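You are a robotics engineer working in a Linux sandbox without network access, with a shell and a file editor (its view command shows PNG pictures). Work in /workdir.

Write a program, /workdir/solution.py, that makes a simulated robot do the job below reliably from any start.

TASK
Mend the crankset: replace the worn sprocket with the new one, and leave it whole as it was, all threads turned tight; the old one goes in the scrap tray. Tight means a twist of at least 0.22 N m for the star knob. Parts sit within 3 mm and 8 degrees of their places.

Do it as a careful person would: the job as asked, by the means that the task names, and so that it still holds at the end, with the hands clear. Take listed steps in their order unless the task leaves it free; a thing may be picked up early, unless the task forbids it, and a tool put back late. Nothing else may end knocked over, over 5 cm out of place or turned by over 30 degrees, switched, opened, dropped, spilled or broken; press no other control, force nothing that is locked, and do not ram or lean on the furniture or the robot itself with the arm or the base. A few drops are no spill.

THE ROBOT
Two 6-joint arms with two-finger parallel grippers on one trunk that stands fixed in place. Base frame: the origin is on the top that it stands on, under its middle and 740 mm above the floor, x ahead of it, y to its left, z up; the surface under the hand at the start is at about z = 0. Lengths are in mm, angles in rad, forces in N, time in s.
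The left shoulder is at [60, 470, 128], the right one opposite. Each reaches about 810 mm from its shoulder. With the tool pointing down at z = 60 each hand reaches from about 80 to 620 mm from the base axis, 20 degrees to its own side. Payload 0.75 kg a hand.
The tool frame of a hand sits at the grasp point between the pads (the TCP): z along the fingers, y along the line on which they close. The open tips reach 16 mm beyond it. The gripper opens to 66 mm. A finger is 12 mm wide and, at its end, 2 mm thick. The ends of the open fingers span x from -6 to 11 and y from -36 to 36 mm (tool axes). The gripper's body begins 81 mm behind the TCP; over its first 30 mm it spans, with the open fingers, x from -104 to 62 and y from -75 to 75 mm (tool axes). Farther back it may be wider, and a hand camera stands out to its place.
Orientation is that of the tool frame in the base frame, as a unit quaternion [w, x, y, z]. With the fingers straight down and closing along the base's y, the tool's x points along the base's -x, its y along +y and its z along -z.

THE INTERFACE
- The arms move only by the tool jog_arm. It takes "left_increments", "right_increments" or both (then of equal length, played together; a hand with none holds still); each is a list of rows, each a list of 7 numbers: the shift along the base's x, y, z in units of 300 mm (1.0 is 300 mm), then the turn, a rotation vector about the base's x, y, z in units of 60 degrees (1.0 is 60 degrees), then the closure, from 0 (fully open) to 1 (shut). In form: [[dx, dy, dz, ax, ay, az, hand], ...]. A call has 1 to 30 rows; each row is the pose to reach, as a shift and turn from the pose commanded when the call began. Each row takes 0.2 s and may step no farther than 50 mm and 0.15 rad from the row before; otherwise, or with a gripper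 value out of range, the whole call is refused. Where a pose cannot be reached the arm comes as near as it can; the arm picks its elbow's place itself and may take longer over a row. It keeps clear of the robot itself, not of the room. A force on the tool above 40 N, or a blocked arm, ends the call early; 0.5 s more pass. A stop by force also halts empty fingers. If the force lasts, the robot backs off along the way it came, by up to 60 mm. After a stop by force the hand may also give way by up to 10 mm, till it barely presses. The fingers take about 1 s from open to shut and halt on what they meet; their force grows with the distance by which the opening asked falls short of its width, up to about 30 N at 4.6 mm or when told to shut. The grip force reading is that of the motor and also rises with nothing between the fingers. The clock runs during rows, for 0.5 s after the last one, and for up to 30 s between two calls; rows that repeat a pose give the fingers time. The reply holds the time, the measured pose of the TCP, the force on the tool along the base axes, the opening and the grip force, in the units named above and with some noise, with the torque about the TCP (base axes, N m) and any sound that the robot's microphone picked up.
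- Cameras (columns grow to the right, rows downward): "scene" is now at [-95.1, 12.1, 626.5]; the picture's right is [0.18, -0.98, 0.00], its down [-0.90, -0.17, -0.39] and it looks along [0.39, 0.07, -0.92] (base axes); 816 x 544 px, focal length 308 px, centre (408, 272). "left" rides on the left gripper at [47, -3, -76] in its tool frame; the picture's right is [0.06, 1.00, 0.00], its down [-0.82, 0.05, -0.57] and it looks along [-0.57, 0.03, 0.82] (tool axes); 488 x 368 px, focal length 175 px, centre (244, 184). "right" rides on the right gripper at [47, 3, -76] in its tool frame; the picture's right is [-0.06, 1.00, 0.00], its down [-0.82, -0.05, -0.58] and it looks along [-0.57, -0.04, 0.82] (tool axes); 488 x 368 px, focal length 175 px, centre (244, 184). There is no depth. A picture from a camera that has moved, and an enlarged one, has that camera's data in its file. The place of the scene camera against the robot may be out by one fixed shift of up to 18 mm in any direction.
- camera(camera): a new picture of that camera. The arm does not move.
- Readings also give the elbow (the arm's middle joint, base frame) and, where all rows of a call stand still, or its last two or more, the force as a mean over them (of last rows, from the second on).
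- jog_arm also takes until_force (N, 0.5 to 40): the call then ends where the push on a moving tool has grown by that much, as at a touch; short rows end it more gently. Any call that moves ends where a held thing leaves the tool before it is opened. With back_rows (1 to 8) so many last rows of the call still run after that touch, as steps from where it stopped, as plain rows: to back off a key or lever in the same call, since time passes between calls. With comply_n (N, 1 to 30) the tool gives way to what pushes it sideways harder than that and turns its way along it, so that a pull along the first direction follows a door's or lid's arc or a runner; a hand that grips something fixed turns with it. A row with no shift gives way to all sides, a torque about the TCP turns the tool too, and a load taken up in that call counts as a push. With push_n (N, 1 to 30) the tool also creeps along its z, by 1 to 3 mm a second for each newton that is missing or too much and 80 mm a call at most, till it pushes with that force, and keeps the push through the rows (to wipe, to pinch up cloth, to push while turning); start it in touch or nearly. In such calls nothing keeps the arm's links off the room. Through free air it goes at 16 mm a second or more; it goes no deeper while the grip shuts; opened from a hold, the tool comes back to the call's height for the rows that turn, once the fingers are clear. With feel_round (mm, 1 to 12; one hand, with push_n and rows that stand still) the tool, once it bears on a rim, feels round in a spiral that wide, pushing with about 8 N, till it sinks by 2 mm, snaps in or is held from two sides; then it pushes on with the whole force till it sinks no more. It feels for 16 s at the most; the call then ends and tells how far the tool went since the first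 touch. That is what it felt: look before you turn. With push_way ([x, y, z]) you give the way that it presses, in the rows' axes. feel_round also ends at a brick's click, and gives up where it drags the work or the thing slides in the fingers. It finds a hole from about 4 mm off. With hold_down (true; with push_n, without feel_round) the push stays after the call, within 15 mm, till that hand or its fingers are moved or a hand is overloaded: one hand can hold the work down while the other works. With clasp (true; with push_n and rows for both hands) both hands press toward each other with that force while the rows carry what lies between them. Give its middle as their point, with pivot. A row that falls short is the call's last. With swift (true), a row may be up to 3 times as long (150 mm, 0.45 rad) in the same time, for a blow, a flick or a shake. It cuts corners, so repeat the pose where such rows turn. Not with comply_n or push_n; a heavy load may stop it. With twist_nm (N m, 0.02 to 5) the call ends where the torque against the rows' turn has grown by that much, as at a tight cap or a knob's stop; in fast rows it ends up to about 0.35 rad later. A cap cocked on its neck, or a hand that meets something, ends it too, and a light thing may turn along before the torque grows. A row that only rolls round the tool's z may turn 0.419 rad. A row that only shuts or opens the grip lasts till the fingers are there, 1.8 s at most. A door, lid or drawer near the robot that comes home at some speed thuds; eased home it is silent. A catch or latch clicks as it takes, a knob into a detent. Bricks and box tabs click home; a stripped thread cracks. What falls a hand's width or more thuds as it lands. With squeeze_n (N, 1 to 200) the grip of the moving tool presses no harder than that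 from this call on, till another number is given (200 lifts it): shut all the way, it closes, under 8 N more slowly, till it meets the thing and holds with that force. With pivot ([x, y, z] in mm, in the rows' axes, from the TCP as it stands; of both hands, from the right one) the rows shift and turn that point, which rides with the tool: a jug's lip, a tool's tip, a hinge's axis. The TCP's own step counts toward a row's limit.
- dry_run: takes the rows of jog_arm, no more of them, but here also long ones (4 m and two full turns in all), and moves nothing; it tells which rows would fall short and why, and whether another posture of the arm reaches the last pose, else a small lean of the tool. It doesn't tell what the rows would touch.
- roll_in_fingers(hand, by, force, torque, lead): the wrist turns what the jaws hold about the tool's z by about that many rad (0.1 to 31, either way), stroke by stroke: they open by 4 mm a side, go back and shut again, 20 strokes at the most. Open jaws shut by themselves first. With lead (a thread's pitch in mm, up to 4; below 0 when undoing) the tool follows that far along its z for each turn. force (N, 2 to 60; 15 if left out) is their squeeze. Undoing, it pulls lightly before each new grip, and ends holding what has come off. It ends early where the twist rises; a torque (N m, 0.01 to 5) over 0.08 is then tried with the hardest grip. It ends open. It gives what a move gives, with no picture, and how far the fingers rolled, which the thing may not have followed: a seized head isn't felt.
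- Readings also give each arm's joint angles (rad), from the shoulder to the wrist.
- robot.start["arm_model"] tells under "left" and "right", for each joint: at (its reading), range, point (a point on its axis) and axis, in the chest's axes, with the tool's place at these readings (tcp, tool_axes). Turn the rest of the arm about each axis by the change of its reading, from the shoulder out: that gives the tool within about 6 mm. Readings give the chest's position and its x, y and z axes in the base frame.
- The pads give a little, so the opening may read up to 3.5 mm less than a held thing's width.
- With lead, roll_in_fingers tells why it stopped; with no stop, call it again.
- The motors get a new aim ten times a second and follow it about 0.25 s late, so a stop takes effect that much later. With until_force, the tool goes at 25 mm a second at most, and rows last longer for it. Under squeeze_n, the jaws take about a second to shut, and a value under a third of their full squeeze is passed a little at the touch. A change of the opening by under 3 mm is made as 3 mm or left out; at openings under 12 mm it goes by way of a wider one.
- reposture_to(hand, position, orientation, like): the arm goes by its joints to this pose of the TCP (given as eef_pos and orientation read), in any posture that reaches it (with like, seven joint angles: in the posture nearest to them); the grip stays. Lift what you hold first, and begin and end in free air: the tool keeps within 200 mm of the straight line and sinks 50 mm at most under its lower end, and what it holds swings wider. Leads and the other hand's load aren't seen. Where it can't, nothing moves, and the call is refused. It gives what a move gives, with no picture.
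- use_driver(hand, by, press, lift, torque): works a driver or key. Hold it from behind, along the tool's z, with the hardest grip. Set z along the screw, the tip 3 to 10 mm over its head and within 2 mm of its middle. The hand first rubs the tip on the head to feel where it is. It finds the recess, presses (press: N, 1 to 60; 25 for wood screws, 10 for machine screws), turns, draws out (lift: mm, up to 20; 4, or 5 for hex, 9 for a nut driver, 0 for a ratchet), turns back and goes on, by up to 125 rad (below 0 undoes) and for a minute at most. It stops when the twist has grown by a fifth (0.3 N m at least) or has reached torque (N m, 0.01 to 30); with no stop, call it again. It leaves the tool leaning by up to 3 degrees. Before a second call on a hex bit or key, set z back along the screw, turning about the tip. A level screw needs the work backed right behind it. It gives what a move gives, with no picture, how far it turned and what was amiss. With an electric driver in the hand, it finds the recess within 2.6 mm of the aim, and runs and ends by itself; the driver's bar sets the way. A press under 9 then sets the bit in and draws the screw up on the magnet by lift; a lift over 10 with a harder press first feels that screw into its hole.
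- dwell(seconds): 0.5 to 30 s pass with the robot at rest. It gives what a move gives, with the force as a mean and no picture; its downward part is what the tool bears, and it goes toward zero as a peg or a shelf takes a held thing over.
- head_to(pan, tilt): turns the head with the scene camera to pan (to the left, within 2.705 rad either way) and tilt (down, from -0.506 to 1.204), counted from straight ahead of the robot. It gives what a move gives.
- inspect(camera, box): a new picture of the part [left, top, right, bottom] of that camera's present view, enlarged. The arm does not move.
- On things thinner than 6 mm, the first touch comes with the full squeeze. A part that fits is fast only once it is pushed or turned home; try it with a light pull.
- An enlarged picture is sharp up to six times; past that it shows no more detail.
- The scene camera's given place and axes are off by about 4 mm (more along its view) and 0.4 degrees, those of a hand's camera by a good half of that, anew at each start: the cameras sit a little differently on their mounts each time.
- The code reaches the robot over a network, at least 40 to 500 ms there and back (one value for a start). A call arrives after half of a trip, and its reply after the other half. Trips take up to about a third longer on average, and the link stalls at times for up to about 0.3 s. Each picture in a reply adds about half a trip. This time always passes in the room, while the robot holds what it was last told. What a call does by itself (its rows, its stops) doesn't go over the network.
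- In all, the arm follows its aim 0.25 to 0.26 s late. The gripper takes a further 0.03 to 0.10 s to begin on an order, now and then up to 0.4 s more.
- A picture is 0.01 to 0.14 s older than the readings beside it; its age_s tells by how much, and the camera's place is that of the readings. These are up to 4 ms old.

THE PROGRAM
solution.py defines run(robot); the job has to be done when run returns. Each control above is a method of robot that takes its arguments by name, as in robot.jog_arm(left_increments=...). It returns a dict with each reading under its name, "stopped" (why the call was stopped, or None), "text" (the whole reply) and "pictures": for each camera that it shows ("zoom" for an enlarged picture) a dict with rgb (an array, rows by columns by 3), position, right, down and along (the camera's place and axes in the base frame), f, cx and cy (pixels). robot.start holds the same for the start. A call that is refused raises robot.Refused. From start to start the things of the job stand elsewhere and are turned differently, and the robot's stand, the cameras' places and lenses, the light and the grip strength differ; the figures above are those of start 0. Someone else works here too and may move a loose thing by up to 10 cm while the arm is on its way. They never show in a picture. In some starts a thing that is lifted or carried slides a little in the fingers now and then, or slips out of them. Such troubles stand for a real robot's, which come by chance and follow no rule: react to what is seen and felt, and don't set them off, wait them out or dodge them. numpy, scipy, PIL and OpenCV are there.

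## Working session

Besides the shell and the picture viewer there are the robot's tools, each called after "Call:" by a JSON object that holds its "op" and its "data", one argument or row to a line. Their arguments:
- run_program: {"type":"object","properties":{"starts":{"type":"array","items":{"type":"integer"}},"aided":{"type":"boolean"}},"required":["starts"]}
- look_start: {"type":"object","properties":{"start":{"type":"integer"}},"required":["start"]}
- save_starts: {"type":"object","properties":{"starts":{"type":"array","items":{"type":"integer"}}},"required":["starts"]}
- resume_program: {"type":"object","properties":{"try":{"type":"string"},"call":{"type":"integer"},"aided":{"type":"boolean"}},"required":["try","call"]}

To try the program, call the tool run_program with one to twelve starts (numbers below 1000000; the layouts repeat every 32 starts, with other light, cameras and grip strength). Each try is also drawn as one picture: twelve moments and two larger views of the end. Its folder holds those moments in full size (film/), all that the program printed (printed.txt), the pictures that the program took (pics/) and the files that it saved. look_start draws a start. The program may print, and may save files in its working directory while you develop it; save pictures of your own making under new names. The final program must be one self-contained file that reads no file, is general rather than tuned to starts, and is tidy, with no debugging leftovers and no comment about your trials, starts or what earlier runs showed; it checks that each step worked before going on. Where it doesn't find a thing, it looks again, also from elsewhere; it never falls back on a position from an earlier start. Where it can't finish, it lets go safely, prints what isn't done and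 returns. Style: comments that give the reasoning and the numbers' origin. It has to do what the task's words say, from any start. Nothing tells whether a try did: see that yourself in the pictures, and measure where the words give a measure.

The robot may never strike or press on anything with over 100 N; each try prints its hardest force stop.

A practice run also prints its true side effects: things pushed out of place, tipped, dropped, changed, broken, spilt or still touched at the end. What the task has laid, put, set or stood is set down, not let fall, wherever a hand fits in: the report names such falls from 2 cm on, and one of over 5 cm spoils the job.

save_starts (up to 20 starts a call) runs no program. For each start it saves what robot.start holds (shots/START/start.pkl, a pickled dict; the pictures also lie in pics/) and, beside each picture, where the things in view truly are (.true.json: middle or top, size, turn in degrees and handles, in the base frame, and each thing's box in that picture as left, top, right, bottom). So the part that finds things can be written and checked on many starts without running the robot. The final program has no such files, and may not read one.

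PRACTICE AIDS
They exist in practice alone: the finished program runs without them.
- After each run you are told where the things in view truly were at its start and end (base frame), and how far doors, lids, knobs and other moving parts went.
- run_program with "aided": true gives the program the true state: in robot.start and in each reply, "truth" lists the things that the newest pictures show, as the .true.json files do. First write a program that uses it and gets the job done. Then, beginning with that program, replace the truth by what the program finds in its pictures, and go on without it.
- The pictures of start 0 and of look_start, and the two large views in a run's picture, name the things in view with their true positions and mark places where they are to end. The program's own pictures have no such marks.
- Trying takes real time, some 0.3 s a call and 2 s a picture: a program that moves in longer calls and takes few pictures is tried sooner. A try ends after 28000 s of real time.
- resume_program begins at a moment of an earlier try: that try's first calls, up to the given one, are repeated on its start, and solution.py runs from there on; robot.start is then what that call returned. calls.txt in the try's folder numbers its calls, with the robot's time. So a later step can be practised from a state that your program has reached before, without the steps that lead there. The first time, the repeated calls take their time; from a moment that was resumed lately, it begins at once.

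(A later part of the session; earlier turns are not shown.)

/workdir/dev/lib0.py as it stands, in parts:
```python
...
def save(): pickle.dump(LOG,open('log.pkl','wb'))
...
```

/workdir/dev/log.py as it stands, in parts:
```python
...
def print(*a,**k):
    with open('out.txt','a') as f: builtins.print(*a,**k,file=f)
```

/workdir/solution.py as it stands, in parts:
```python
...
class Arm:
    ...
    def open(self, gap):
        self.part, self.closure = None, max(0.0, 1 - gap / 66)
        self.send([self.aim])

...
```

Call:
{"op": "run_program", "data": {
  "starts": [215,216,217,218,219,220,221,222,223,224,225,226]
}}

```text
start 215: the program ran to its end; ended at 962 s after 593 calls; force stops 0; side effects: none; picture: runs/054_start215/film.png
truly, at the start (base frame, mm): new sprocket middle [199.0, 68.0, 11.0], turned 108.0 degrees; shaft spacer middle [50.0, 240.0, 80.0], turned 90.0 degrees; crank arm middle [98.0, 240.0, 122.0], turned 0.0 degrees; star knob middle [50.0, 240.0, 119.0], turned 90.0 degrees; worn sprocket middle [50.0, 240.0, 61.0], turned 90.0 degrees; scrap tray top [70.0, -160.0, 4.0], turned 90.0 degrees
truly, at the end (base frame, mm): new sprocket middle [50.0, 240.0, 61.0], turned 90.0 degrees; shaft spacer middle [50.0, 240.0, 80.0], turned 90.0 degrees; crank arm middle [98.0, 239.0, 122.0], turned -2.0 degrees; star knob middle [50.0, 240.0, 119.0], turned -89.0 degrees; worn sprocket middle [69.0, -164.0, 15.0], turned 91.0 degrees; scrap tray top [70.0, -160.0, 4.0], turned 90.0 degrees
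The new sprocket is on, the star knob is tight and the worn one is in the tray.

start 216: the program ran to its end; ended at 995 s after 620 calls; force stops 0; side effects: none; picture: runs/054_start216/film.png
truly, at the start (base frame, mm): new sprocket middle [121.0, 117.0, 11.0], turned -93.0 degrees; shaft spacer middle [0.0, 240.0, 80.0], turned 90.0 degrees; crank arm middle [48.0, 240.0, 122.0], turned 0.0 degrees; star knob middle [0.0, 240.0, 119.0], turned 90.0 degrees; worn sprocket middle [0.0, 240.0, 61.0], turned 90.0 degrees; scrap tray top [20.0, -160.0, 4.0], turned 90.0 degrees
truly, at the end (base frame, mm): new sprocket middle [0.0, 240.0, 61.0], turned 90.0 degrees; shaft spacer middle [0.0, 240.0, 80.0], turned 90.0 degrees; crank arm middle [48.0, 239.0, 122.0], turned -2.0 degrees; star knob middle [0.0, 240.0, 119.0], turned -162.0 degrees; worn sprocket middle [18.0, -159.0, 15.0], turned 91.0 degrees; scrap tray top [20.0, -160.0, 4.0], turned 90.0 degrees
The new sprocket has slipped from the fingers; looking for it.
The new sprocket is on, the star knob is tight and the worn one is in the tray.

start 217: the program ran to its end; ended at 1048 s after 656 calls; force stops 0; side effects: none; picture: runs/054_start217/film.png
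truly, at the start (base frame, mm): new sprocket middle [138.0, 18.0, 11.0], turned 79.0 degrees; shaft spacer middle [0.0, 190.0, 80.0], turned 90.0 degrees; crank arm middle [48.0, 190.0, 122.0], turned 0.0 degrees; star knob middle [0.0, 190.0, 119.0], turned 90.0 degrees; worn sprocket middle [0.0, 190.0, 61.0], turned 90.0 degrees; scrap tray top [20.0, -210.0, 4.0], turned 90.0 degrees
truly, at the end (base frame, mm): new sprocket middle [0.0, 190.0, 61.0], turned 0.0 degrees; shaft spacer middle [0.0, 190.0, 80.0], turned 90.0 degrees; crank arm middle [48.0, 190.0, 122.0], turned 0.0 degrees; star knob middle [0.0, 190.0, 119.0], turned -89.0 degrees; worn sprocket middle [18.0, -209.0, 15.0], turned 0.0 degrees; scrap tray top [20.0, -210.0, 4.0], turned 90.0 degrees
The new sprocket has slipped from the fingers; looking for it.
The new sprocket is on, the star knob is tight and the worn one is in the tray.

start 218: the program ran to its end; ended at 1129 s after 622 calls; force stops 0; side effects: none; picture: runs/054_start218/film.png
truly, at the start (base frame, mm): new sprocket middle [141.0, 72.0, 11.0], turned 4.0 degrees; shaft spacer middle [50.0, 240.0, 80.0], turned 90.0 degrees; crank arm middle [98.0, 240.0, 122.0], turned 0.0 degrees; star knob middle [50.0, 240.0, 119.0], turned 90.0 degrees; worn sprocket middle [50.0, 240.0, 61.0], turned 90.0 degrees; scrap tray top [70.0, -160.0, 4.0], turned 90.0 degrees
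truly, at the end (base frame, mm): new sprocket middle [50.0, 240.0, 61.0], turned 0.0 degrees; shaft spacer middle [50.0, 240.0, 80.0], turned 89.0 degrees; crank arm middle [98.0, 238.0, 122.0], turned -2.0 degrees; star knob middle [50.0, 240.0, 119.0], turned -165.0 degrees; worn sprocket middle [70.0, -160.0, 15.0], turned 91.0 degrees; scrap tray top [70.0, -160.0, 4.0], turned 90.0 degrees
The worn sprocket has slipped from the fingers; looking for it.
The worn sprocket has slipped from the fingers; looking for it.
The new sprocket is on, the star knob is tight and the worn one is in the tray.

start 219: the program ran to its end; ended at 833 s after 565 calls; force stops 0; side effects: none; picture: runs/054_start219/film.png
truly, at the start (base frame, mm): new sprocket middle [146.0, 124.0, 11.0], turned -66.0 degrees; shaft spacer middle [0.0, 140.0, 80.0], turned 90.0 degrees; crank arm middle [48.0, 140.0, 122.0], turned 0.0 degrees; star knob middle [0.0, 140.0, 119.0], turned 90.0 degrees; worn sprocket middle [0.0, 140.0, 61.0], turned 90.0 degrees; scrap tray top [20.0, -260.0, 4.0], turned 90.0 degrees
truly, at the end (base frame, mm): new sprocket middle [0.0, 140.0, 61.0], turned -90.0 degrees; shaft spacer middle [0.0, 140.0, 80.0], turned 90.0 degrees; crank arm middle [48.0, 138.0, 122.0], turned -2.0 degrees; star knob middle [0.0, 140.0, 119.0], turned -163.0 degrees; worn sprocket middle [18.0, -261.0, 15.0], turned 88.0 degrees; scrap tray top [20.0, -260.0, 4.0], turned 90.0 degrees
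The new sprocket is on, the star knob is tight and the worn one is in the tray.

start 220: the program ran to its end; ended at 967 s after 564 calls; force stops 0; side effects: none; picture: runs/054_start220/film.png
truly, at the start (base frame, mm): new sprocket middle [133.0, 59.0, 11.0], turned 43.0 degrees; shaft spacer middle [50.0, 190.0, 80.0], turned 90.0 degrees; crank arm middle [98.0, 190.0, 122.0], turned 0.0 degrees; star knob middle [50.0, 190.0, 119.0], turned 90.0 degrees; worn sprocket middle [50.0, 190.0, 61.0], turned 90.0 degrees; scrap tray top [70.0, -210.0, 4.0], turned 90.0 degrees
truly, at the end (base frame, mm): new sprocket middle [50.0, 190.0, 61.0], turned 0.0 degrees; shaft spacer middle [50.0, 190.0, 80.0], turned 90.0 degrees; crank arm middle [98.0, 188.0, 122.0], turned -2.0 degrees; star knob middle [50.0, 190.0, 119.0], turned -165.0 degrees; worn sprocket middle [70.0, -210.0, 15.0], turned 89.0 degrees; scrap tray top [70.0, -210.0, 4.0], turned 90.0 degrees
The new sprocket is on, the star knob is tight and the worn one is in the tray.

start 221: the program ran to its end; ended at 990 s after 600 calls; force stops 0; side effects: none; picture: runs/054_start221/film.png
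truly, at the start (base frame, mm): new sprocket middle [172.0, 66.0, 11.0], turned 40.0 degrees; shaft spacer middle [150.0, 240.0, 80.0], turned 90.0 degrees; crank arm middle [198.0, 240.0, 122.0], turned 0.0 degrees; star knob middle [150.0, 240.0, 119.0], turned 90.0 degrees; worn sprocket middle [150.0, 240.0, 61.0], turned 90.0 degrees; scrap tray top [170.0, -160.0, 4.0], turned 90.0 degrees
truly, at the end (base frame, mm): new sprocket middle [150.0, 240.0, 61.0], turned 0.0 degrees; shaft spacer middle [150.0, 240.0, 80.0], turned 89.0 degrees; crank arm middle [198.0, 238.0, 122.0], turned -2.0 degrees; star knob middle [150.0, 240.0, 119.0], turned 92.0 degrees; worn sprocket middle [168.0, -160.0, 15.0], turned 90.0 degrees; scrap tray top [170.0, -160.0, 4.0], turned 90.0 degrees
The new sprocket is on, the star knob is tight and the worn one is in the tray.

start 222: the program ran to its end; ended at 1153 s after 597 calls; force stops 0; side effects: none; picture: runs/054_start222/film.png
truly, at the start (base frame, mm): new sprocket middle [-1.0, -170.0, 11.0], turned 96.0 degrees; shaft spacer middle [150.0, -240.0, 80.0], turned -90.0 degrees; crank arm middle [102.0, -240.0, 122.0], turned -180.0 degrees; star knob middle [150.0, -240.0, 119.0], turned -90.0 degrees; worn sprocket middle [150.0, -240.0, 61.0], turned -90.0 degrees; scrap tray top [130.0, 160.0, 4.0], turned -90.0 degrees; leaflet middle [371.0, 2.0, 133.0], turned -106.0 degrees
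truly, at the end (base frame, mm): new sprocket middle [150.0, -240.0, 61.0], turned 90.0 degrees; shaft spacer middle [150.0, -240.0, 80.0], turned -90.0 degrees; crank arm middle [102.0, -238.0, 122.0], turned 178.0 degrees; star knob middle [150.0, -240.0, 119.0], turned 16.0 degrees; worn sprocket middle [128.0, 165.0, 15.0], turned -89.0 degrees; scrap tray top [130.0, 160.0, 4.0], turned -90.0 degrees; sealed grease tub middle [520.0, -520.0, 30.0], turned -103.0 degrees
The new sprocket is on, the star knob is tight and the worn one is in the tray.

start 223: the program ran to its end; ended at 842 s after 564 calls; force stops 0; side effects: none; picture: runs/054_start223/film.png
truly, at the start (base frame, mm): new sprocket middle [193.0, 118.0, 11.0], turned 150.0 degrees; shaft spacer middle [50.0, 240.0, 80.0], turned 90.0 degrees; crank arm middle [98.0, 240.0, 122.0], turned 0.0 degrees; star knob middle [50.0, 240.0, 119.0], turned 90.0 degrees; worn sprocket middle [50.0, 240.0, 61.0], turned 90.0 degrees; scrap tray top [70.0, -160.0, 4.0], turned 90.0 degrees
truly, at the end (base frame, mm): new sprocket middle [50.0, 240.0, 61.0], turned -180.0 degrees; shaft spacer middle [50.0, 240.0, 80.0], turned 90.0 degrees; crank arm middle [98.0, 238.0, 122.0], turned -2.0 degrees; star knob middle [50.0, 240.0, 119.0], turned 166.0 degrees; worn sprocket middle [68.0, -160.0, 15.0], turned 92.0 degrees; scrap tray top [70.0, -160.0, 4.0], turned 90.0 degrees
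The new sprocket is on, the star knob is tight and the worn one is in the tray.

start 224: the program ran to its end; ended at 960 s after 639 calls; force stops 0; side effects: none; picture: runs/054_start224/film.png
truly, at the start (base frame, mm): new sprocket middle [19.0, -202.0, 11.0], turned -49.0 degrees; shaft spacer middle [150.0, -140.0, 80.0], turned -90.0 degrees; crank arm middle [102.0, -140.0, 122.0], turned -180.0 degrees; star knob middle [150.0, -140.0, 119.0], turned -90.0 degrees; worn sprocket middle [150.0, -140.0, 61.0], turned -90.0 degrees; scrap tray top [130.0, 260.0, 4.0], turned -90.0 degrees; sealed grease tub middle [520.0, -420.0, 30.0], turned -103.0 degrees; leaflet middle [407.0, -20.0, 133.0], turned -79.0 degrees; scrap tray middle [130.0, 260.0, 16.0], turned -90.0 degrees
truly, at the end (base frame, mm): new sprocket middle [150.0, -140.0, 61.0], turned -90.0 degrees; shaft spacer middle [150.0, -140.0, 80.0], turned -90.0 degrees; crank arm middle [102.0, -138.0, 122.0], turned 178.0 degrees; star knob middle [150.0, -140.0, 119.0], turned 16.0 degrees; worn sprocket middle [129.0, 260.0, 15.0], turned -90.0 degrees; scrap tray top [130.0, 260.0, 4.0], turned -90.0 degrees; sealed grease tub middle [520.0, -420.0, 30.0], turned -103.0 degrees; scrap tray middle [130.0, 260.0, 16.0], turned -90.0 degrees
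The new sprocket is on, the star knob is tight and the worn one is in the tray.

start 225: the program ran to its end; ended at 1027 s after 640 calls; force stops 0; side effects: none; picture: runs/054_start225/film.png
truly, at the start (base frame, mm): new sprocket middle [156.0, -9.0, 11.0], turned 86.0 degrees; shaft spacer middle [50.0, 240.0, 80.0], turned 90.0 degrees; crank arm middle [98.0, 240.0, 122.0], turned 0.0 degrees; star knob middle [50.0, 240.0, 119.0], turned 90.0 degrees; worn sprocket middle [50.0, 240.0, 61.0], turned 90.0 degrees; scrap tray top [70.0, -160.0, 4.0], turned 90.0 degrees
truly, at the end (base frame, mm): new sprocket middle [50.0, 240.0, 61.0], turned 90.0 degrees; shaft spacer middle [50.0, 240.0, 80.0], turned 180.0 degrees; crank arm middle [98.0, 239.0, 122.0], turned -2.0 degrees; star knob middle [50.0, 240.0, 119.0], turned -178.0 degrees; worn sprocket middle [68.0, -159.0, 15.0], turned 82.0 degrees; scrap tray top [70.0, -160.0, 4.0], turned 90.0 degrees
The spacer has slipped from the fingers; looking for it.
The new sprocket is on, the star knob is tight and the worn one is in the tray.

start 226: the program ran to its end; ended at 893 s after 559 calls; force stops 0; side effects: none; picture: runs/054_start226/film.png
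truly, at the start (base frame, mm): new sprocket middle [154.0, 80.0, 11.0], turned -145.0 degrees; shaft spacer middle [50.0, 240.0, 80.0], turned 90.0 degrees; crank arm middle [98.0, 240.0, 122.0], turned 0.0 degrees; star knob middle [50.0, 240.0, 119.0], turned 90.0 degrees; worn sprocket middle [50.0, 240.0, 61.0], turned 90.0 degrees; scrap tray top [70.0, -160.0, 4.0], turned 90.0 degrees
truly, at the end (base frame, mm): new sprocket middle [50.0, 240.0, 61.0], turned 180.0 degrees; shaft spacer middle [50.0, 240.0, 80.0], turned 90.0 degrees; crank arm middle [98.0, 239.0, 122.0], turned -2.0 degrees; star knob middle [50.0, 240.0, 119.0], turned -165.0 degrees; worn sprocket middle [68.0, -160.0, 15.0], turned 90.0 degrees; scrap tray top [70.0, -160.0, 4.0], turned 90.0 degrees
The new sprocket is on, the star knob is tight and the worn one is in the tray.
```

Call:
{"op": "run_program", "data": {
  "starts": [227,228,229,230,231,232,233,234,235,236,237,238]
}}

```text
start 227: the program ran to its end; ended at 909 s after 590 calls; force stops 0; side effects: none; picture: runs/055_start227/film.png
truly, at the start (base frame, mm): new sprocket middle [186.0, 177.0, 11.0], turned -108.0 degrees; shaft spacer middle [50.0, 240.0, 80.0], turned 90.0 degrees; crank arm middle [98.0, 240.0, 122.0], turned 0.0 degrees; star knob middle [50.0, 240.0, 119.0], turned 90.0 degrees; worn sprocket middle [50.0, 240.0, 61.0], turned 90.0 degrees; scrap tray top [70.0, -160.0, 4.0], turned 90.0 degrees
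truly, at the end (base frame, mm): new sprocket middle [50.0, 240.0, 61.0], turned -90.0 degrees; shaft spacer middle [50.0, 240.0, 80.0], turned 89.0 degrees; crank arm middle [98.0, 239.0, 122.0], turned -2.0 degrees; star knob middle [50.0, 240.0, 119.0], turned -146.0 degrees; worn sprocket middle [69.0, -160.0, 15.0], turned 90.0 degrees; scrap tray top [70.0, -160.0, 4.0], turned 90.0 degrees
The new sprocket is on, the star knob is tight and the worn one is in the tray.

start 228: the program ran to its end; ended at 831 s after 562 calls; force stops 0; side effects: none; picture: runs/055_start228/film.png
truly, at the start (base frame, mm): new sprocket middle [165.0, 46.0, 11.0], turned -145.0 degrees; shaft spacer middle [100.0, 190.0, 80.0], turned 90.0 degrees; crank arm middle [148.0, 190.0, 122.0], turned 0.0 degrees; star knob middle [100.0, 190.0, 119.0], turned 90.0 degrees; worn sprocket middle [100.0, 190.0, 61.0], turned 90.0 degrees; scrap tray top [120.0, -210.0, 4.0], turned 90.0 degrees; scrap tray middle [120.0, -210.0, 16.0], turned 90.0 degrees
truly, at the end (base frame, mm): new sprocket middle [100.0, 190.0, 61.0], turned -180.0 degrees; shaft spacer middle [100.0, 190.0, 80.0], turned 90.0 degrees; crank arm middle [148.0, 188.0, 122.0], turned -2.0 degrees; star knob middle [100.0, 190.0, 119.0], turned 151.0 degrees; worn sprocket middle [120.0, -211.0, 15.0], turned 89.0 degrees; scrap tray top [120.0, -210.0, 4.0], turned 90.0 degrees; scrap tray middle [120.0, -210.0, 16.0], turned 90.0 degrees
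The new sprocket is on, the star knob is tight and the worn one is in the tray.

start 229: the program ran to its end; ended at 873 s after 544 calls; force stops 0; side effects: none; picture: runs/055_start229/film.png
truly, at the start (base frame, mm): new sprocket middle [194.0, 68.0, 11.0], turned 98.0 degrees; shaft spacer middle [100.0, 240.0, 80.0], turned 90.0 degrees; crank arm middle [148.0, 240.0, 122.0], turned 0.0 degrees; star knob middle [100.0, 240.0, 119.0], turned 90.0 degrees; worn sprocket middle [100.0, 240.0, 61.0], turned 90.0 degrees; scrap tray top [120.0, -160.0, 4.0], turned 90.0 degrees
truly, at the end (base frame, mm): new sprocket middle [100.0, 240.0, 61.0], turned 90.0 degrees; shaft spacer middle [100.0, 240.0, 80.0], turned 90.0 degrees; crank arm middle [148.0, 239.0, 122.0], turned -1.0 degrees; star knob middle [100.0, 240.0, 119.0], turned -148.0 degrees; worn sprocket middle [118.0, -160.0, 15.0], turned 89.0 degrees; scrap tray top [120.0, -160.0, 4.0], turned 90.0 degrees
The new sprocket is on, the star knob is tight and the worn one is in the tray.

start 230: the program ran to its end; ended at 847 s after 562 calls; force stops 0; side effects: none; picture: runs/055_start230/film.png
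truly, at the start (base frame, mm): new sprocket middle [152.0, 24.0, 11.0], turned 152.0 degrees; shaft spacer middle [100.0, 190.0, 80.0], turned 90.0 degrees; crank arm middle [148.0, 190.0, 122.0], turned 0.0 degrees; star knob middle [100.0, 190.0, 119.0], turned 90.0 degrees; worn sprocket middle [100.0, 190.0, 61.0], turned 90.0 degrees; scrap tray top [120.0, -210.0, 4.0], turned 90.0 degrees; scrap tray middle [120.0, -210.0, 16.0], turned 90.0 degrees
truly, at the end (base frame, mm): new sprocket middle [100.0, 190.0, 61.0], turned -179.0 degrees; shaft spacer middle [100.0, 190.0, 80.0], turned 90.0 degrees; crank arm middle [148.0, 188.0, 122.0], turned -2.0 degrees; star knob middle [100.0, 190.0, 119.0], turned -175.0 degrees; worn sprocket middle [119.0, -209.0, 15.0], turned 89.0 degrees; scrap tray top [124.0, -235.0, 4.0], turned 94.0 degrees; scrap tray middle [124.0, -235.0, 16.0], turned 94.0 degrees
The new sprocket is on, the star knob is tight and the worn one is in the tray.

start 231: the program ran to its end; ended at 899 s after 582 calls; force stops 0; side effects: none; picture: runs/055_start231/film.png
truly, at the start (base frame, mm): new sprocket middle [230.0, 0.0, 11.0], turned -85.0 degrees; shaft spacer middle [100.0, 140.0, 80.0], turned 90.0 degrees; crank arm middle [148.0, 140.0, 122.0], turned 0.0 degrees; star knob middle [100.0, 140.0, 119.0], turned 90.0 degrees; worn sprocket middle [100.0, 140.0, 61.0], turned 90.0 degrees; scrap tray top [120.0, -260.0, 4.0], turned 90.0 degrees; scrap tray middle [120.0, -260.0, 16.0], turned 90.0 degrees
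truly, at the end (base frame, mm): new sprocket middle [100.0, 140.0, 61.0], turned -90.0 degrees; shaft spacer middle [100.0, 140.0, 80.0], turned 89.0 degrees; crank arm middle [148.0, 140.0, 122.0], turned -1.0 degrees; star knob middle [100.0, 140.0, 119.0], turned -148.0 degrees; worn sprocket middle [117.0, -260.0, 15.0], turned 89.0 degrees; scrap tray top [120.0, -260.0, 4.0], turned 90.0 degrees; scrap tray middle [120.0, -260.0, 16.0], turned 90.0 degrees
The new sprocket is on, the star knob is tight and the worn one is in the tray.

start 232: the program ran to its end; ended at 1019 s after 589 calls; force stops 0; side effects: none; picture: runs/055_start232/film.png
truly, at the start (base frame, mm): new sprocket middle [149.0, -34.0, 11.0], turned -82.0 degrees; shaft spacer middle [150.0, -240.0, 80.0], turned -90.0 degrees; crank arm middle [102.0, -240.0, 122.0], turned -180.0 degrees; star knob middle [150.0, -240.0, 119.0], turned -90.0 degrees; worn sprocket middle [150.0, -240.0, 61.0], turned -90.0 degrees; scrap tray top [130.0, 160.0, 4.0], turned -90.0 degrees; sealed grease tub middle [520.0, -520.0, 30.0], turned -103.0 degrees
truly, at the end (base frame, mm): new sprocket middle [150.0, -240.0, 61.0], turned -90.0 degrees; shaft spacer middle [150.0, -240.0, 80.0], turned -90.0 degrees; crank arm middle [102.0, -238.0, 122.0], turned 178.0 degrees; star knob middle [150.0, -240.0, 119.0], turned 33.0 degrees; worn sprocket middle [129.0, 161.0, 15.0], turned -179.0 degrees; scrap tray top [130.0, 160.0, 4.0], turned -90.0 degrees; sealed grease tub middle [520.0, -520.0, 30.0], turned -103.0 degrees
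The new sprocket is on, the star knob is tight and the worn one is in the tray.

start 233: the program ran to its end; ended at 970 s after 602 calls; force stops 0; side effects: none; picture: runs/055_start233/film.png
truly, at the start (base frame, mm): new sprocket middle [154.0, 240.0, 11.0], turned -67.0 degrees; shaft spacer middle [0.0, 190.0, 80.0], turned 90.0 degrees; crank arm middle [48.0, 190.0, 122.0], turned 0.0 degrees; star knob middle [0.0, 190.0, 119.0], turned 90.0 degrees; worn sprocket middle [0.0, 190.0, 61.0], turned 90.0 degrees; scrap tray top [20.0, -210.0, 4.0], turned 90.0 degrees
truly, at the end (base frame, mm): new sprocket middle [0.0, 190.0, 61.0], turned -90.0 degrees; shaft spacer middle [0.0, 190.0, 80.0], turned 90.0 degrees; crank arm middle [48.0, 189.0, 122.0], turned -2.0 degrees; star knob middle [0.0, 190.0, 119.0], turned 30.0 degrees; worn sprocket middle [18.0, -211.0, 15.0], turned 91.0 degrees; scrap tray top [20.0, -210.0, 4.0], turned 90.0 degrees
The new sprocket is on, the star knob is tight and the worn one is in the tray.

start 234: the program ran to its end; ended at 891 s after 570 calls; force stops 0; side effects: none; picture: runs/055_start234/film.png
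truly, at the start (base frame, mm): new sprocket middle [159.0, 72.0, 11.0], turned 16.0 degrees; shaft spacer middle [50.0, 240.0, 80.0], turned 90.0 degrees; crank arm middle [98.0, 240.0, 122.0], turned 0.0 degrees; star knob middle [50.0, 240.0, 119.0], turned 90.0 degrees; worn sprocket middle [50.0, 240.0, 61.0], turned 90.0 degrees; scrap tray top [70.0, -160.0, 4.0], turned 90.0 degrees
truly, at the end (base frame, mm): new sprocket middle [50.0, 240.0, 61.0], turned 0.0 degrees; shaft spacer middle [50.0, 240.0, 80.0], turned 90.0 degrees; crank arm middle [98.0, 239.0, 122.0], turned -2.0 degrees; star knob middle [50.0, 240.0, 119.0], turned 107.0 degrees; worn sprocket middle [68.0, -161.0, 15.0], turned 89.0 degrees; scrap tray top [70.0, -160.0, 4.0], turned 90.0 degrees
The new sprocket is on, the star knob is tight and the worn one is in the tray.

start 235: the program ran to its end; ended at 1160 s after 650 calls; force stops 0; side effects: none; picture: runs/055_start235/film.png
truly, at the start (base frame, mm): new sprocket middle [256.0, 109.0, 11.0], turned -153.0 degrees; shaft spacer middle [100.0, 190.0, 80.0], turned 90.0 degrees; crank arm middle [148.0, 190.0, 122.0], turned 0.0 degrees; star knob middle [100.0, 190.0, 119.0], turned 90.0 degrees; worn sprocket middle [100.0, 190.0, 61.0], turned 90.0 degrees; scrap tray top [120.0, -210.0, 4.0], turned 90.0 degrees; scrap tray middle [120.0, -210.0, 16.0], turned 90.0 degrees
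truly, at the end (base frame, mm): new sprocket middle [100.0, 190.0, 61.0], turned -180.0 degrees; shaft spacer middle [100.0, 190.0, 80.0], turned 90.0 degrees; crank arm middle [148.0, 188.0, 122.0], turned -2.0 degrees; star knob middle [100.0, 190.0, 119.0], turned -164.0 degrees; worn sprocket middle [117.0, -209.0, 15.0], turned 90.0 degrees; scrap tray top [120.0, -210.0, 4.0], turned 90.0 degrees; scrap tray middle [120.0, -210.0, 16.0], turned 90.0 degrees
The crank has slipped from the fingers; looking for it.
The crank has slipped from the fingers; looking for it.
The new sprocket is on, the star knob is tight and the worn one is in the tray.

start 236: the program ran to its end; ended at 876 s after 585 calls; force stops 0; side effects: none; picture: runs/055_start236/film.png
truly, at the start (base frame, mm): new sprocket middle [210.0, -30.0, 11.0], turned -37.0 degrees; shaft spacer middle [150.0, -240.0, 80.0], turned -90.0 degrees; crank arm middle [102.0, -240.0, 122.0], turned -180.0 degrees; star knob middle [150.0, -240.0, 119.0], turned -90.0 degrees; worn sprocket middle [150.0, -240.0, 61.0], turned -90.0 degrees; scrap tray top [130.0, 160.0, 4.0], turned -90.0 degrees; sealed grease tub middle [520.0, -520.0, 30.0], turned -103.0 degrees; leaflet middle [439.0, -108.0, 133.0], turned -99.0 degrees
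truly, at the end (base frame, mm): new sprocket middle [150.0, -240.0, 61.0], turned 0.0 degrees; shaft spacer middle [150.0, -240.0, 80.0], turned -90.0 degrees; crank arm middle [102.0, -239.0, 122.0], turned 178.0 degrees; star knob middle [150.0, -240.0, 119.0], turned 2.0 degrees; worn sprocket middle [129.0, 159.0, 15.0], turned -89.0 degrees; scrap tray top [130.0, 160.0, 4.0], turned -90.0 degrees; sealed grease tub middle [520.0, -520.0, 30.0], turned -103.0 degrees
The worn sprocket has slipped from the fingers; looking for it.
The new sprocket is on, the star knob is tight and the worn one is in the tray.

start 237: the program ran to its end; ended at 1094 s after 638 calls; force stops 0; side effects: none; picture: runs/055_start237/film.png
truly, at the start (base frame, mm): new sprocket middle [192.0, 0.0, 11.0], turned -111.0 degrees; shaft spacer middle [100.0, 190.0, 80.0], turned 90.0 degrees; crank arm middle [148.0, 190.0, 122.0], turned 0.0 degrees; star knob middle [100.0, 190.0, 119.0], turned 90.0 degrees; worn sprocket middle [100.0, 190.0, 61.0], turned 90.0 degrees; scrap tray top [120.0, -210.0, 4.0], turned 90.0 degrees; scrap tray middle [120.0, -210.0, 16.0], turned 90.0 degrees
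truly, at the end (base frame, mm): new sprocket middle [100.0, 190.0, 61.0], turned -90.0 degrees; shaft spacer middle [100.0, 190.0, 80.0], turned 90.0 degrees; crank arm middle [148.0, 189.0, 122.0], turned -2.0 degrees; star knob middle [100.0, 190.0, 119.0], turned -149.0 degrees; worn sprocket middle [118.0, -212.0, 15.0], turned 90.0 degrees; scrap tray top [120.0, -210.0, 4.0], turned 90.0 degrees; scrap tray middle [120.0, -210.0, 16.0], turned 90.0 degrees
The crank has slipped from the fingers; looking for it.
The new sprocket is on, the star knob is tight and the worn one is in the tray.

start 238: the program ran to its end; ended at 1121 s after 699 calls; force stops 0; side effects: none; picture: runs/055_start238/film.png
truly, at the start (base frame, mm): new sprocket middle [133.0, 122.0, 11.0], turned -93.0 degrees; shaft spacer middle [0.0, 240.0, 80.0], turned 90.0 degrees; crank arm middle [48.0, 240.0, 122.0], turned 0.0 degrees; star knob middle [0.0, 240.0, 119.0], turned 90.0 degrees; worn sprocket middle [0.0, 240.0, 61.0], turned 90.0 degrees; scrap tray top [20.0, -160.0, 4.0], turned 90.0 degrees
truly, at the end (base frame, mm): new sprocket middle [0.0, 240.0, 61.0], turned 180.0 degrees; shaft spacer middle [0.0, 240.0, 80.0], turned 89.0 degrees; crank arm middle [48.0, 238.0, 122.0], turned -2.0 degrees; star knob middle [0.0, 240.0, 119.0], turned 134.0 degrees; worn sprocket middle [19.0, -163.0, 15.0], turned 178.0 degrees; scrap tray top [21.0, -162.0, 4.0], turned 89.0 degrees
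The worn sprocket has slipped from the fingers; looking for it.
The new sprocket is on, the star knob is tight and the worn one is in the tray.
```

View /workdir/runs/054_start218/film.png

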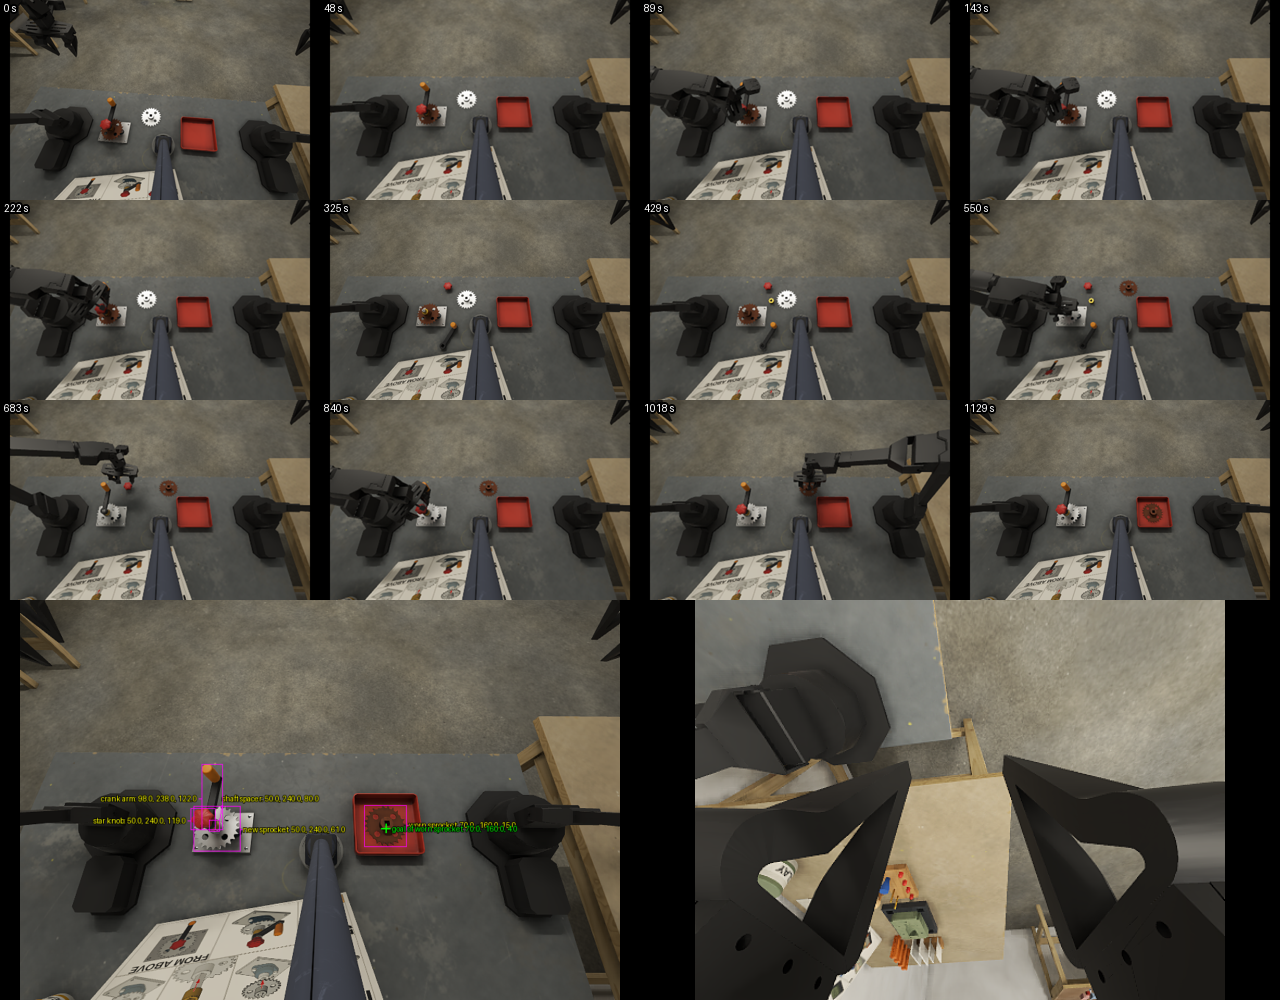

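View /workdir/runs/055_start230/film.png

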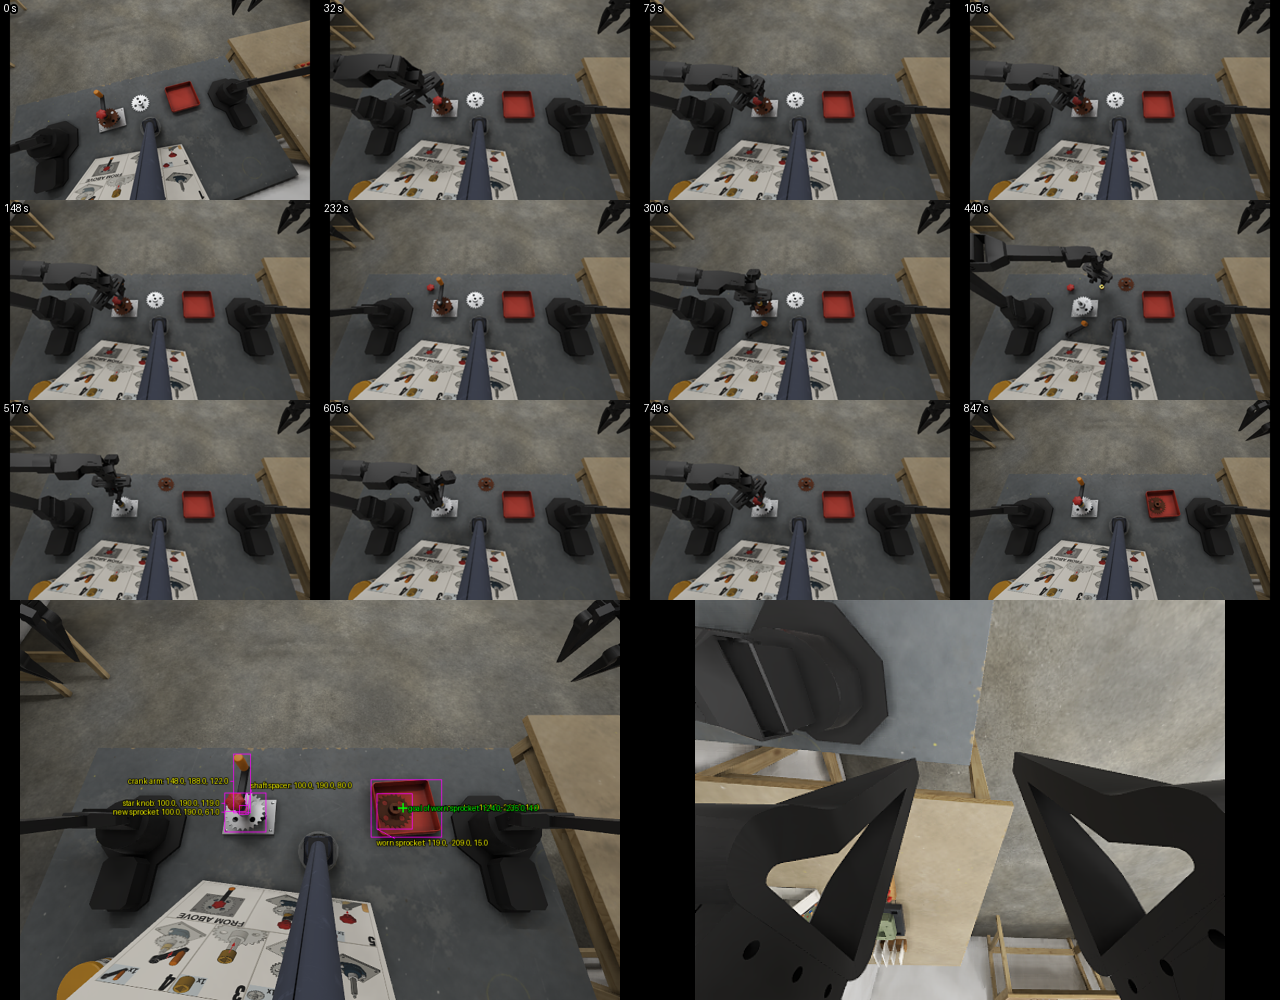

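```bash
cd /workdir && ls runs/055_start230 runs/055_start230/film; ls runs/055_start230/pics | tail -40; tail -70 runs/055_start230/calls.txt | cut -c1-200; cat runs/055_start230/printed.txt | tail
```

```text
runs/055_start230:
calls.txt
film
film.png
pics
printed.txt
solution.py

runs/055_start230/film:
00_0s.png
01_32s.png
02_73s.png
03_105s.png
04_148s.png
05_232s.png
06_300s.png
07_440s.png
08_517s.png
09_605s.png
10_749s.png
11_847s.png
393_left.json
393_left.png
397_zoom.json
397_zoom.png
402_zoom.json
402_zoom.png
407_zoom.json
407_zoom.png
420_zoom.json
420_zoom.png
423_zoom.json
423_zoom.png
424_zoom.json
424_zoom.png
565_zoom.json
565_zoom.png
567_scene.json
567_scene.png
578_zoom.json
578_zoom.png
579_zoom.json
579_zoom.png
581_zoom.json
581_zoom.png
583_zoom.json
583_zoom.png
585_zoom.json
585_zoom.png
590_zoom.json
590_zoom.png
600_right.json
600_right.png
602_right.json
602_right.png
604_zoom.json
604_zoom.png
612_zoom.json
612_zoom.png
614_right.json
614_right.png
493 735.7 s jog_arm
494 736.7 s jog_arm
495 737.7 s jog_arm
496 738.7 s jog_arm
497 739.8 s jog_arm
498 740.8 s jog_arm
499 741.8 s jog_arm
500 742.8 s jog_arm
501 744.8 s jog_arm
502 746.0 s jog_arm
503 747.0 s jog_arm
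504 748.0 s jog_arm
505 749.0 s jog_arm
506 750.0 s jog_arm
507 751.0 s jog_arm
508 752.0 s jog_arm
509 753.0 s jog_arm
510 754.0 s jog_arm
511 756.0 s jog_arm
512 759.2 s jog_arm
513 759.3 s inspect
514 765.6 s jog_arm
515 765.7 s camera
516 766.1 s dry_run
517 766.2 s dry_run
518 767.0 s jog_arm
519 771.3 s jog_arm
520 775.2 s jog_arm
521 776.9 s jog_arm
522 783.1 s jog_arm
523 785.3 s jog_arm
524 791.5 s jog_arm
525 794.4 s jog_arm
526 794.5 s inspect
527 794.7 s inspect
528 797.3 s jog_arm
529 797.4 s inspect
530 801.1 s jog_arm
531 801.2 s inspect
532 803.8 s jog_arm
533 803.9 s inspect
534 804.5 s dry_run
535 804.6 s dry_run
536 806.6 s jog_arm
537 806.8 s inspect
538 808.5 s jog_arm
539 809.7 s jog_arm
540 810.9 s jog_arm
541 812.9 s jog_arm
542 814.1 s jog_arm
543 815.3 s jog_arm
544 816.7 s jog_arm
545 818.7 s jog_arm
546 822.8 s jog_arm
547 822.9 s camera
548 825.4 s jog_arm
549 825.5 s camera
550 827.8 s jog_arm
551 827.9 s inspect
552 829.6 s jog_arm
553 830.8 s jog_arm
554 832.2 s jog_arm
555 833.4 s jog_arm
556 834.6 s jog_arm
557 835.6 s jog_arm
558 837.7 s jog_arm
559 837.8 s inspect
560 840.1 s jog_arm
561 840.2 s camera
562 846.9 s jog_arm
The new sprocket is on, the star knob is tight and the worn one is in the tray.
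```

```bash
cd /workdir && grep -n -i "tray" solution.py
```

```text
1:"""Replace the worn sprocket of a crankset and put the old one in the scrap tray.
109:TRAY_FLOOR = 4.0
241:def tray_outline(eye):
355:        self.place = "bench"                # or "shaft", "hand", "tray"
377:    """Knob, crank, spacer, worn and new sprocket, tray.
400:            Part("scrap tray", 0, Posture(tray_outline, walls, np.pi, ("red", 74, (0, 0, 16)))))
546:        for _ in range(4):                  # Gauss-Newton steps, in which stray edges count for little
560:    """Fit a sprocket that has one edge up on something; on the tray's rim it leans by 0.35 rad."""
641:        # Hues lie at 4 to 14 degrees for knob and tray, 30 for rust, 60 to 78 for handle and brass.
654:        ground = self.bare() + (colour != "red") * self.likeness("red")     # the bench or the tray
1116:        self.knob, self.crank, self.spacer, self.worn, self.new, self.tray = self.parts
1179:        if part is self.tray:
1240:                if part.pose is None or part is self.tray or not self.still_there(part, scene):
1447:        movable = [other for other in self.parts if other not in (part, self.tray) and other.pose is not None
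1628:        gently = part is self.crank or place == "tray"      # if pressed, the one tips and the other skids
1871:    def check_tray(self, arm, yaw, place=(-25, 0, 90)):
1872:        """Measure the tray from a place over it; tell whether it stood where it was thought to."""
1873:        tray, before = self.tray, level(self.tray.pose)
1877:        T = search(view, tray.outline, tray.turns(before, 0.4), 60)
1878:        T, quality = refine(view, tray.outline, T, [20, 20, 8, 0.05, 0.05, 0.1], level(T), widest=24)
1882:        tray.pose = T
1887:        arm = max(self.arms, key=lambda arm: arm.ceiling(self.tray.pose[:2, 3]))
1889:        yaw = self.tray_yaw(arm)
1891:            if self.check_tray(arm, yaw) and self.check_tray(arm, yaw, (-8, 0, 66)):
1893:        if not self.set_down(arm, pose(apply(self.tray.pose, (0, 0, TRAY_FLOOR)), yaw=yaw), "tray"):
1896:        self.check_tray(arm, yaw)
1897:        if apart(part.pose, self.tray.pose) > 45:       # in a corner it is 30 mm off the middle
1899:        return part.place == "tray"
1901:    def tray_yaw(self, arm):
1902:        xy = self.tray.pose[:2, 3]
1903:        yaws = yaw_of(self.tray.pose) + np.arange(4) * np.pi / 2
1977:        print("The new sprocket is on, the star knob is tight and the worn one is in the tray.")
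```

```bash
cd /workdir && python3 - <<'E'
from PIL import Image, ImageDraw
import json
names=["590_zoom","600_right","602_right","604_zoom","612_zoom","614_right"]
W=Image.new("RGB",(1500,760))
for i,n in enumerate(names):
    im=Image.open(f"runs/055_start230/pics/{n}.png").convert("RGB")
    j=json.load(open(f"runs/055_start230/pics/{n}.json"))
    print(n, im.size, {k:j[k] for k in j if k in("position","along","f")})
    im.thumbnail((500,380)); d=ImageDraw.Draw(im); d.text((4,4),n,fill=(255,255,0))
    W.paste(im,((i%3)*500,(i//3)*380))
W.save("/tmp/t230.png")
E
sed -n 1608,1675p solution.py; sed -n 1868,1981p solution.py
```

```text
590_zoom (488, 368) {'position': [210.3, -39.2, 150.0], 'along': [0.5461, -0.0359, -0.8369], 'f': 324.9}
600_right (488, 368) {'position': [55.7, -209.9, 173.2], 'along': [0.5479, -0.0263, -0.8362], 'f': 174.8}
602_right (488, 368) {'position': [65.1, -209.3, 145.8], 'along': [0.5457, -0.0335, -0.8373], 'f': 174.8}
604_zoom (488, 368) {'position': [72.6, -207.6, 131.6], 'along': [0.5477, -0.0417, -0.8356], 'f': 289.7}
612_zoom (488, 368) {'position': [71.1, -206.6, 152.5], 'along': [0.5546, -0.0378, -0.8313], 'f': 326.5}
614_right (488, 368) {'position': [49.4, -209.3, 170.5], 'along': [0.5469, -0.0296, -0.8366], 'f': 174.8}
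        raise GiveUp(f"the {part.name} could not be picked up")

    def hand_over(self, arm, part):
        """Lay a part where both arms reach it. If this arm cannot take it either, look for it anew."""
        self.survey()
        self.pick_up(arm, part, alone=True)
        if arm.part:
            self.park(arm, self.free_spot(arm, part, between=True))
            self.survey()
        else:
            self.find(part)

    def set_down(self, arm, spot, place, early=10):
        """Lower the held part onto a spot till it bears, and let go unless it bore too `early`."""
        part = arm.part
        self.travel(arm, raised(arm.placing(spot), 25))
        if tilt_of(arm.hand()) > np.pi - 0.25:      # the outlines are those seen from above
            self.measure_grip(arm)
        H = arm.placing(spot)
        arm.reach(raised(H, 7), within=2, step=6, free=False)
        gently = part is self.crank or place == "tray"      # if pressed, the one tips and the other skids
        arm.lower(raised(H, -1 if gently else -6), push=5)
        if arm.held()[2, 3] > spot[2, 3] + early:
            arm.rise(30)
            return False
        self.release(arm, place)
        part.pose = level(part.pose, spot[2, 3])
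        if not self.locate(arm, part):
            self.find(part)
        return True

    def park(self, arm, spot):
        for early in (10, 10, 22):          # if it bears early everywhere, it hangs low in the fingers
            if self.set_down(arm, spot, "bench", early):
                return
            self.survey()
            spot = self.free_spot(arm, arm.part, between=arm.part is self.worn)
        raise GiveUp(f"the {arm.part.name} could not be set down")

    # --------------------------------------------------------- off and onto the shaft

    def take_off(self, part):
        """Draw the topmost part up off the shaft."""
        if part is self.knob:
            return self.unscrew_knob()
        arm = self.main
        H = self.stand @ downward(part.grip + [0, 0, part.pose[2, 3]], 0)
        for higher in (2, 5, 0):            # rather too high than on the next part down
            arm.closure = 1 - (part.width + 20) / 66
            self.travel(arm, at_height(H, 160))
            self.sight_stand(arm)
            arm.reach(raised(H, 25), within=1.5)
            arm.reach(raised(H, higher), within=0.5, step=6, free=False)
            if self.grasp(arm, part):
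                return arm.move(at_height(H, STUD_TOP + 14 + part.grip[2]), step=4, free=False)
            arm.open(part.width + 20)
        arm.rise(45)
        self.find(part)                     # it was not on the shaft after all
        self.pick_up(arm, part)

    def lined_up(self, z, yaw=0.0):
        """The hand's pose that holds its part in line with the shaft, the underside at height z."""
        arm = self.main
        turn = yaw_of(arm.held()) - yaw_of(arm.hand()) + yaw
        if arm.part is not self.knob:       # the hole is square
            turn -= wrap(turn, arm.part.period)
        return self.stand @ pose([0, 0, z], yaw=turn) @ inv(arm.in_hand)

            self.seated(part)
        return self.is_home(part)

    def check_tray(self, arm, yaw, place=(-25, 0, 90)):
        """Measure the tray from a place over it; tell whether it stood where it was thought to."""
        tray, before = self.tray, level(self.tray.pose)
        self.travel(arm, pose(before[:3, 3], yaw=yaw) @ downward(place, 0))
        view = arm.look(past_load=True)
        view.keep_red()
        T = search(view, tray.outline, tray.turns(before, 0.4), 60)
        T, quality = refine(view, tray.outline, T, [20, 20, 8, 0.05, 0.05, 0.1], level(T), widest=24)
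        if quality < 0.75:                  # two of its sides also match in a wrong place
            self.survey()
            return False
        tray.pose = T
        return apart(T, before) < 15

    def scrap(self, part):
        self.survey()
        arm = max(self.arms, key=lambda arm: arm.ceiling(self.tray.pose[:2, 3]))
        self.pick_up(arm, part)
        yaw = self.tray_yaw(arm)
        for _ in range(4):                  # the last look is with the sprocket 12 mm over the rim
            if self.check_tray(arm, yaw) and self.check_tray(arm, yaw, (-8, 0, 66)):
                break
        if not self.set_down(arm, pose(apply(self.tray.pose, (0, 0, TRAY_FLOOR)), yaw=yaw), "tray"):
            self.park(arm, part.spot)
            return False
        self.check_tray(arm, yaw)
        if apart(part.pose, self.tray.pose) > 45:       # in a corner it is 30 mm off the middle
            self.find(part)
        return part.place == "tray"

    def tray_yaw(self, arm):
        xy = self.tray.pose[:2, 3]
        yaws = yaw_of(self.tray.pose) + np.arange(4) * np.pi / 2
        room = self.room().clearance(arm.shape(66), xy, yaws, 90)
        score = np.minimum(room, 40) - 4 * abs(wrap(yaws - yaw_of(arm.hand())))
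        return yaws[(score - 1000 * ~arm.reaches(xy, yaws, spare=0.2)).argmax()]

    def recover(self, part):
        """The part has slipped from the fingers: back off and see where it went."""
        arm = next((arm for arm in self.arms if arm.part), self.main)
        print(f"The {part.name} has slipped from the fingers; looking for it.")
        near_shaft = arm is self.main and apart(arm.hand(), self.stand) < part.grip[0] + 60
        arm.open(part.width + 20)
        arm.rise(45)
        part.posture = part.upright
        if not arm.aim_known:
            self.withdraw(arm)
        if not (near_shaft and self.find_on_shaft(part)):
            part.posture = part.postures[0]
            self.find(part)

    def prepare(self):
        """Find everything, and calibrate the arm at the crankset on it."""
        self.find_crankset()
        self.main, self.helper = sorted(self.arms, key=lambda arm: -arm.ceiling(self.stand[:2, 3]))
        self.survey()
        for z in (178, 200, 225):
            above = self.stand @ downward([0, 0, z], 0)
            stand = self.calibrate(self.main, stand_outline(self.stack()), self.stand, 120, above)
            if self.main.calibrated:
                break
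        else:
            raise GiveUp("the hand's camera did not find the crankset")
        shift = (stand - self.stand)[:3, 3]
        self.scene_shift += shift
        self.stand = stand
        for part in self.parts:
            if part.place == "shaft":
                self.seated(part)
            elif part.pose is None:
                self.find(part)
            else:
                part.pose = pose(shift) @ part.pose

    def work(self):
        self.prepare()
        attempts = 0
        while self.steps:
            (step, part), attempts = self.steps[0], attempts + 1
            if attempts > 7:
                raise GiveUp(f"seven attempts to {step.__name__} the {part.name} failed")
            try:
                if step(part):
                    self.steps, attempts = self.steps[1:], 0
            except Lost:
                self.recover(part)
            except Cramped as cramped:
                self.make_room(*cramped.args)

    def clear_hands(self):
        """Set down what is still held, and take the hands away."""
        for arm in self.arms:
            try:
                if arm.part:
                    self.park(arm, arm.part.spot)
                if arm.closure == 1:
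                    arm.open(KNOB_OPENING)
                self.withdraw(arm)
            except (GiveUp, Lost, self.robot.Refused) as reason:
                print(f"The {arm.side} hand could not be cleared: {reason!r}")


def run(robot):
    job = Job(robot)
    try:
        job.work()
        print("The new sprocket is on, the star knob is tight and the worn one is in the tray.")
    except Exception as reason:             # whatever it was, the hands must still let go safely
        not_done = "; ".join(f"{step.__name__} the {part.name}" for step, part in job.steps)
        print(f"Stopped: {reason}. Not done: {not_done}.")
    job.clear_hands()
```

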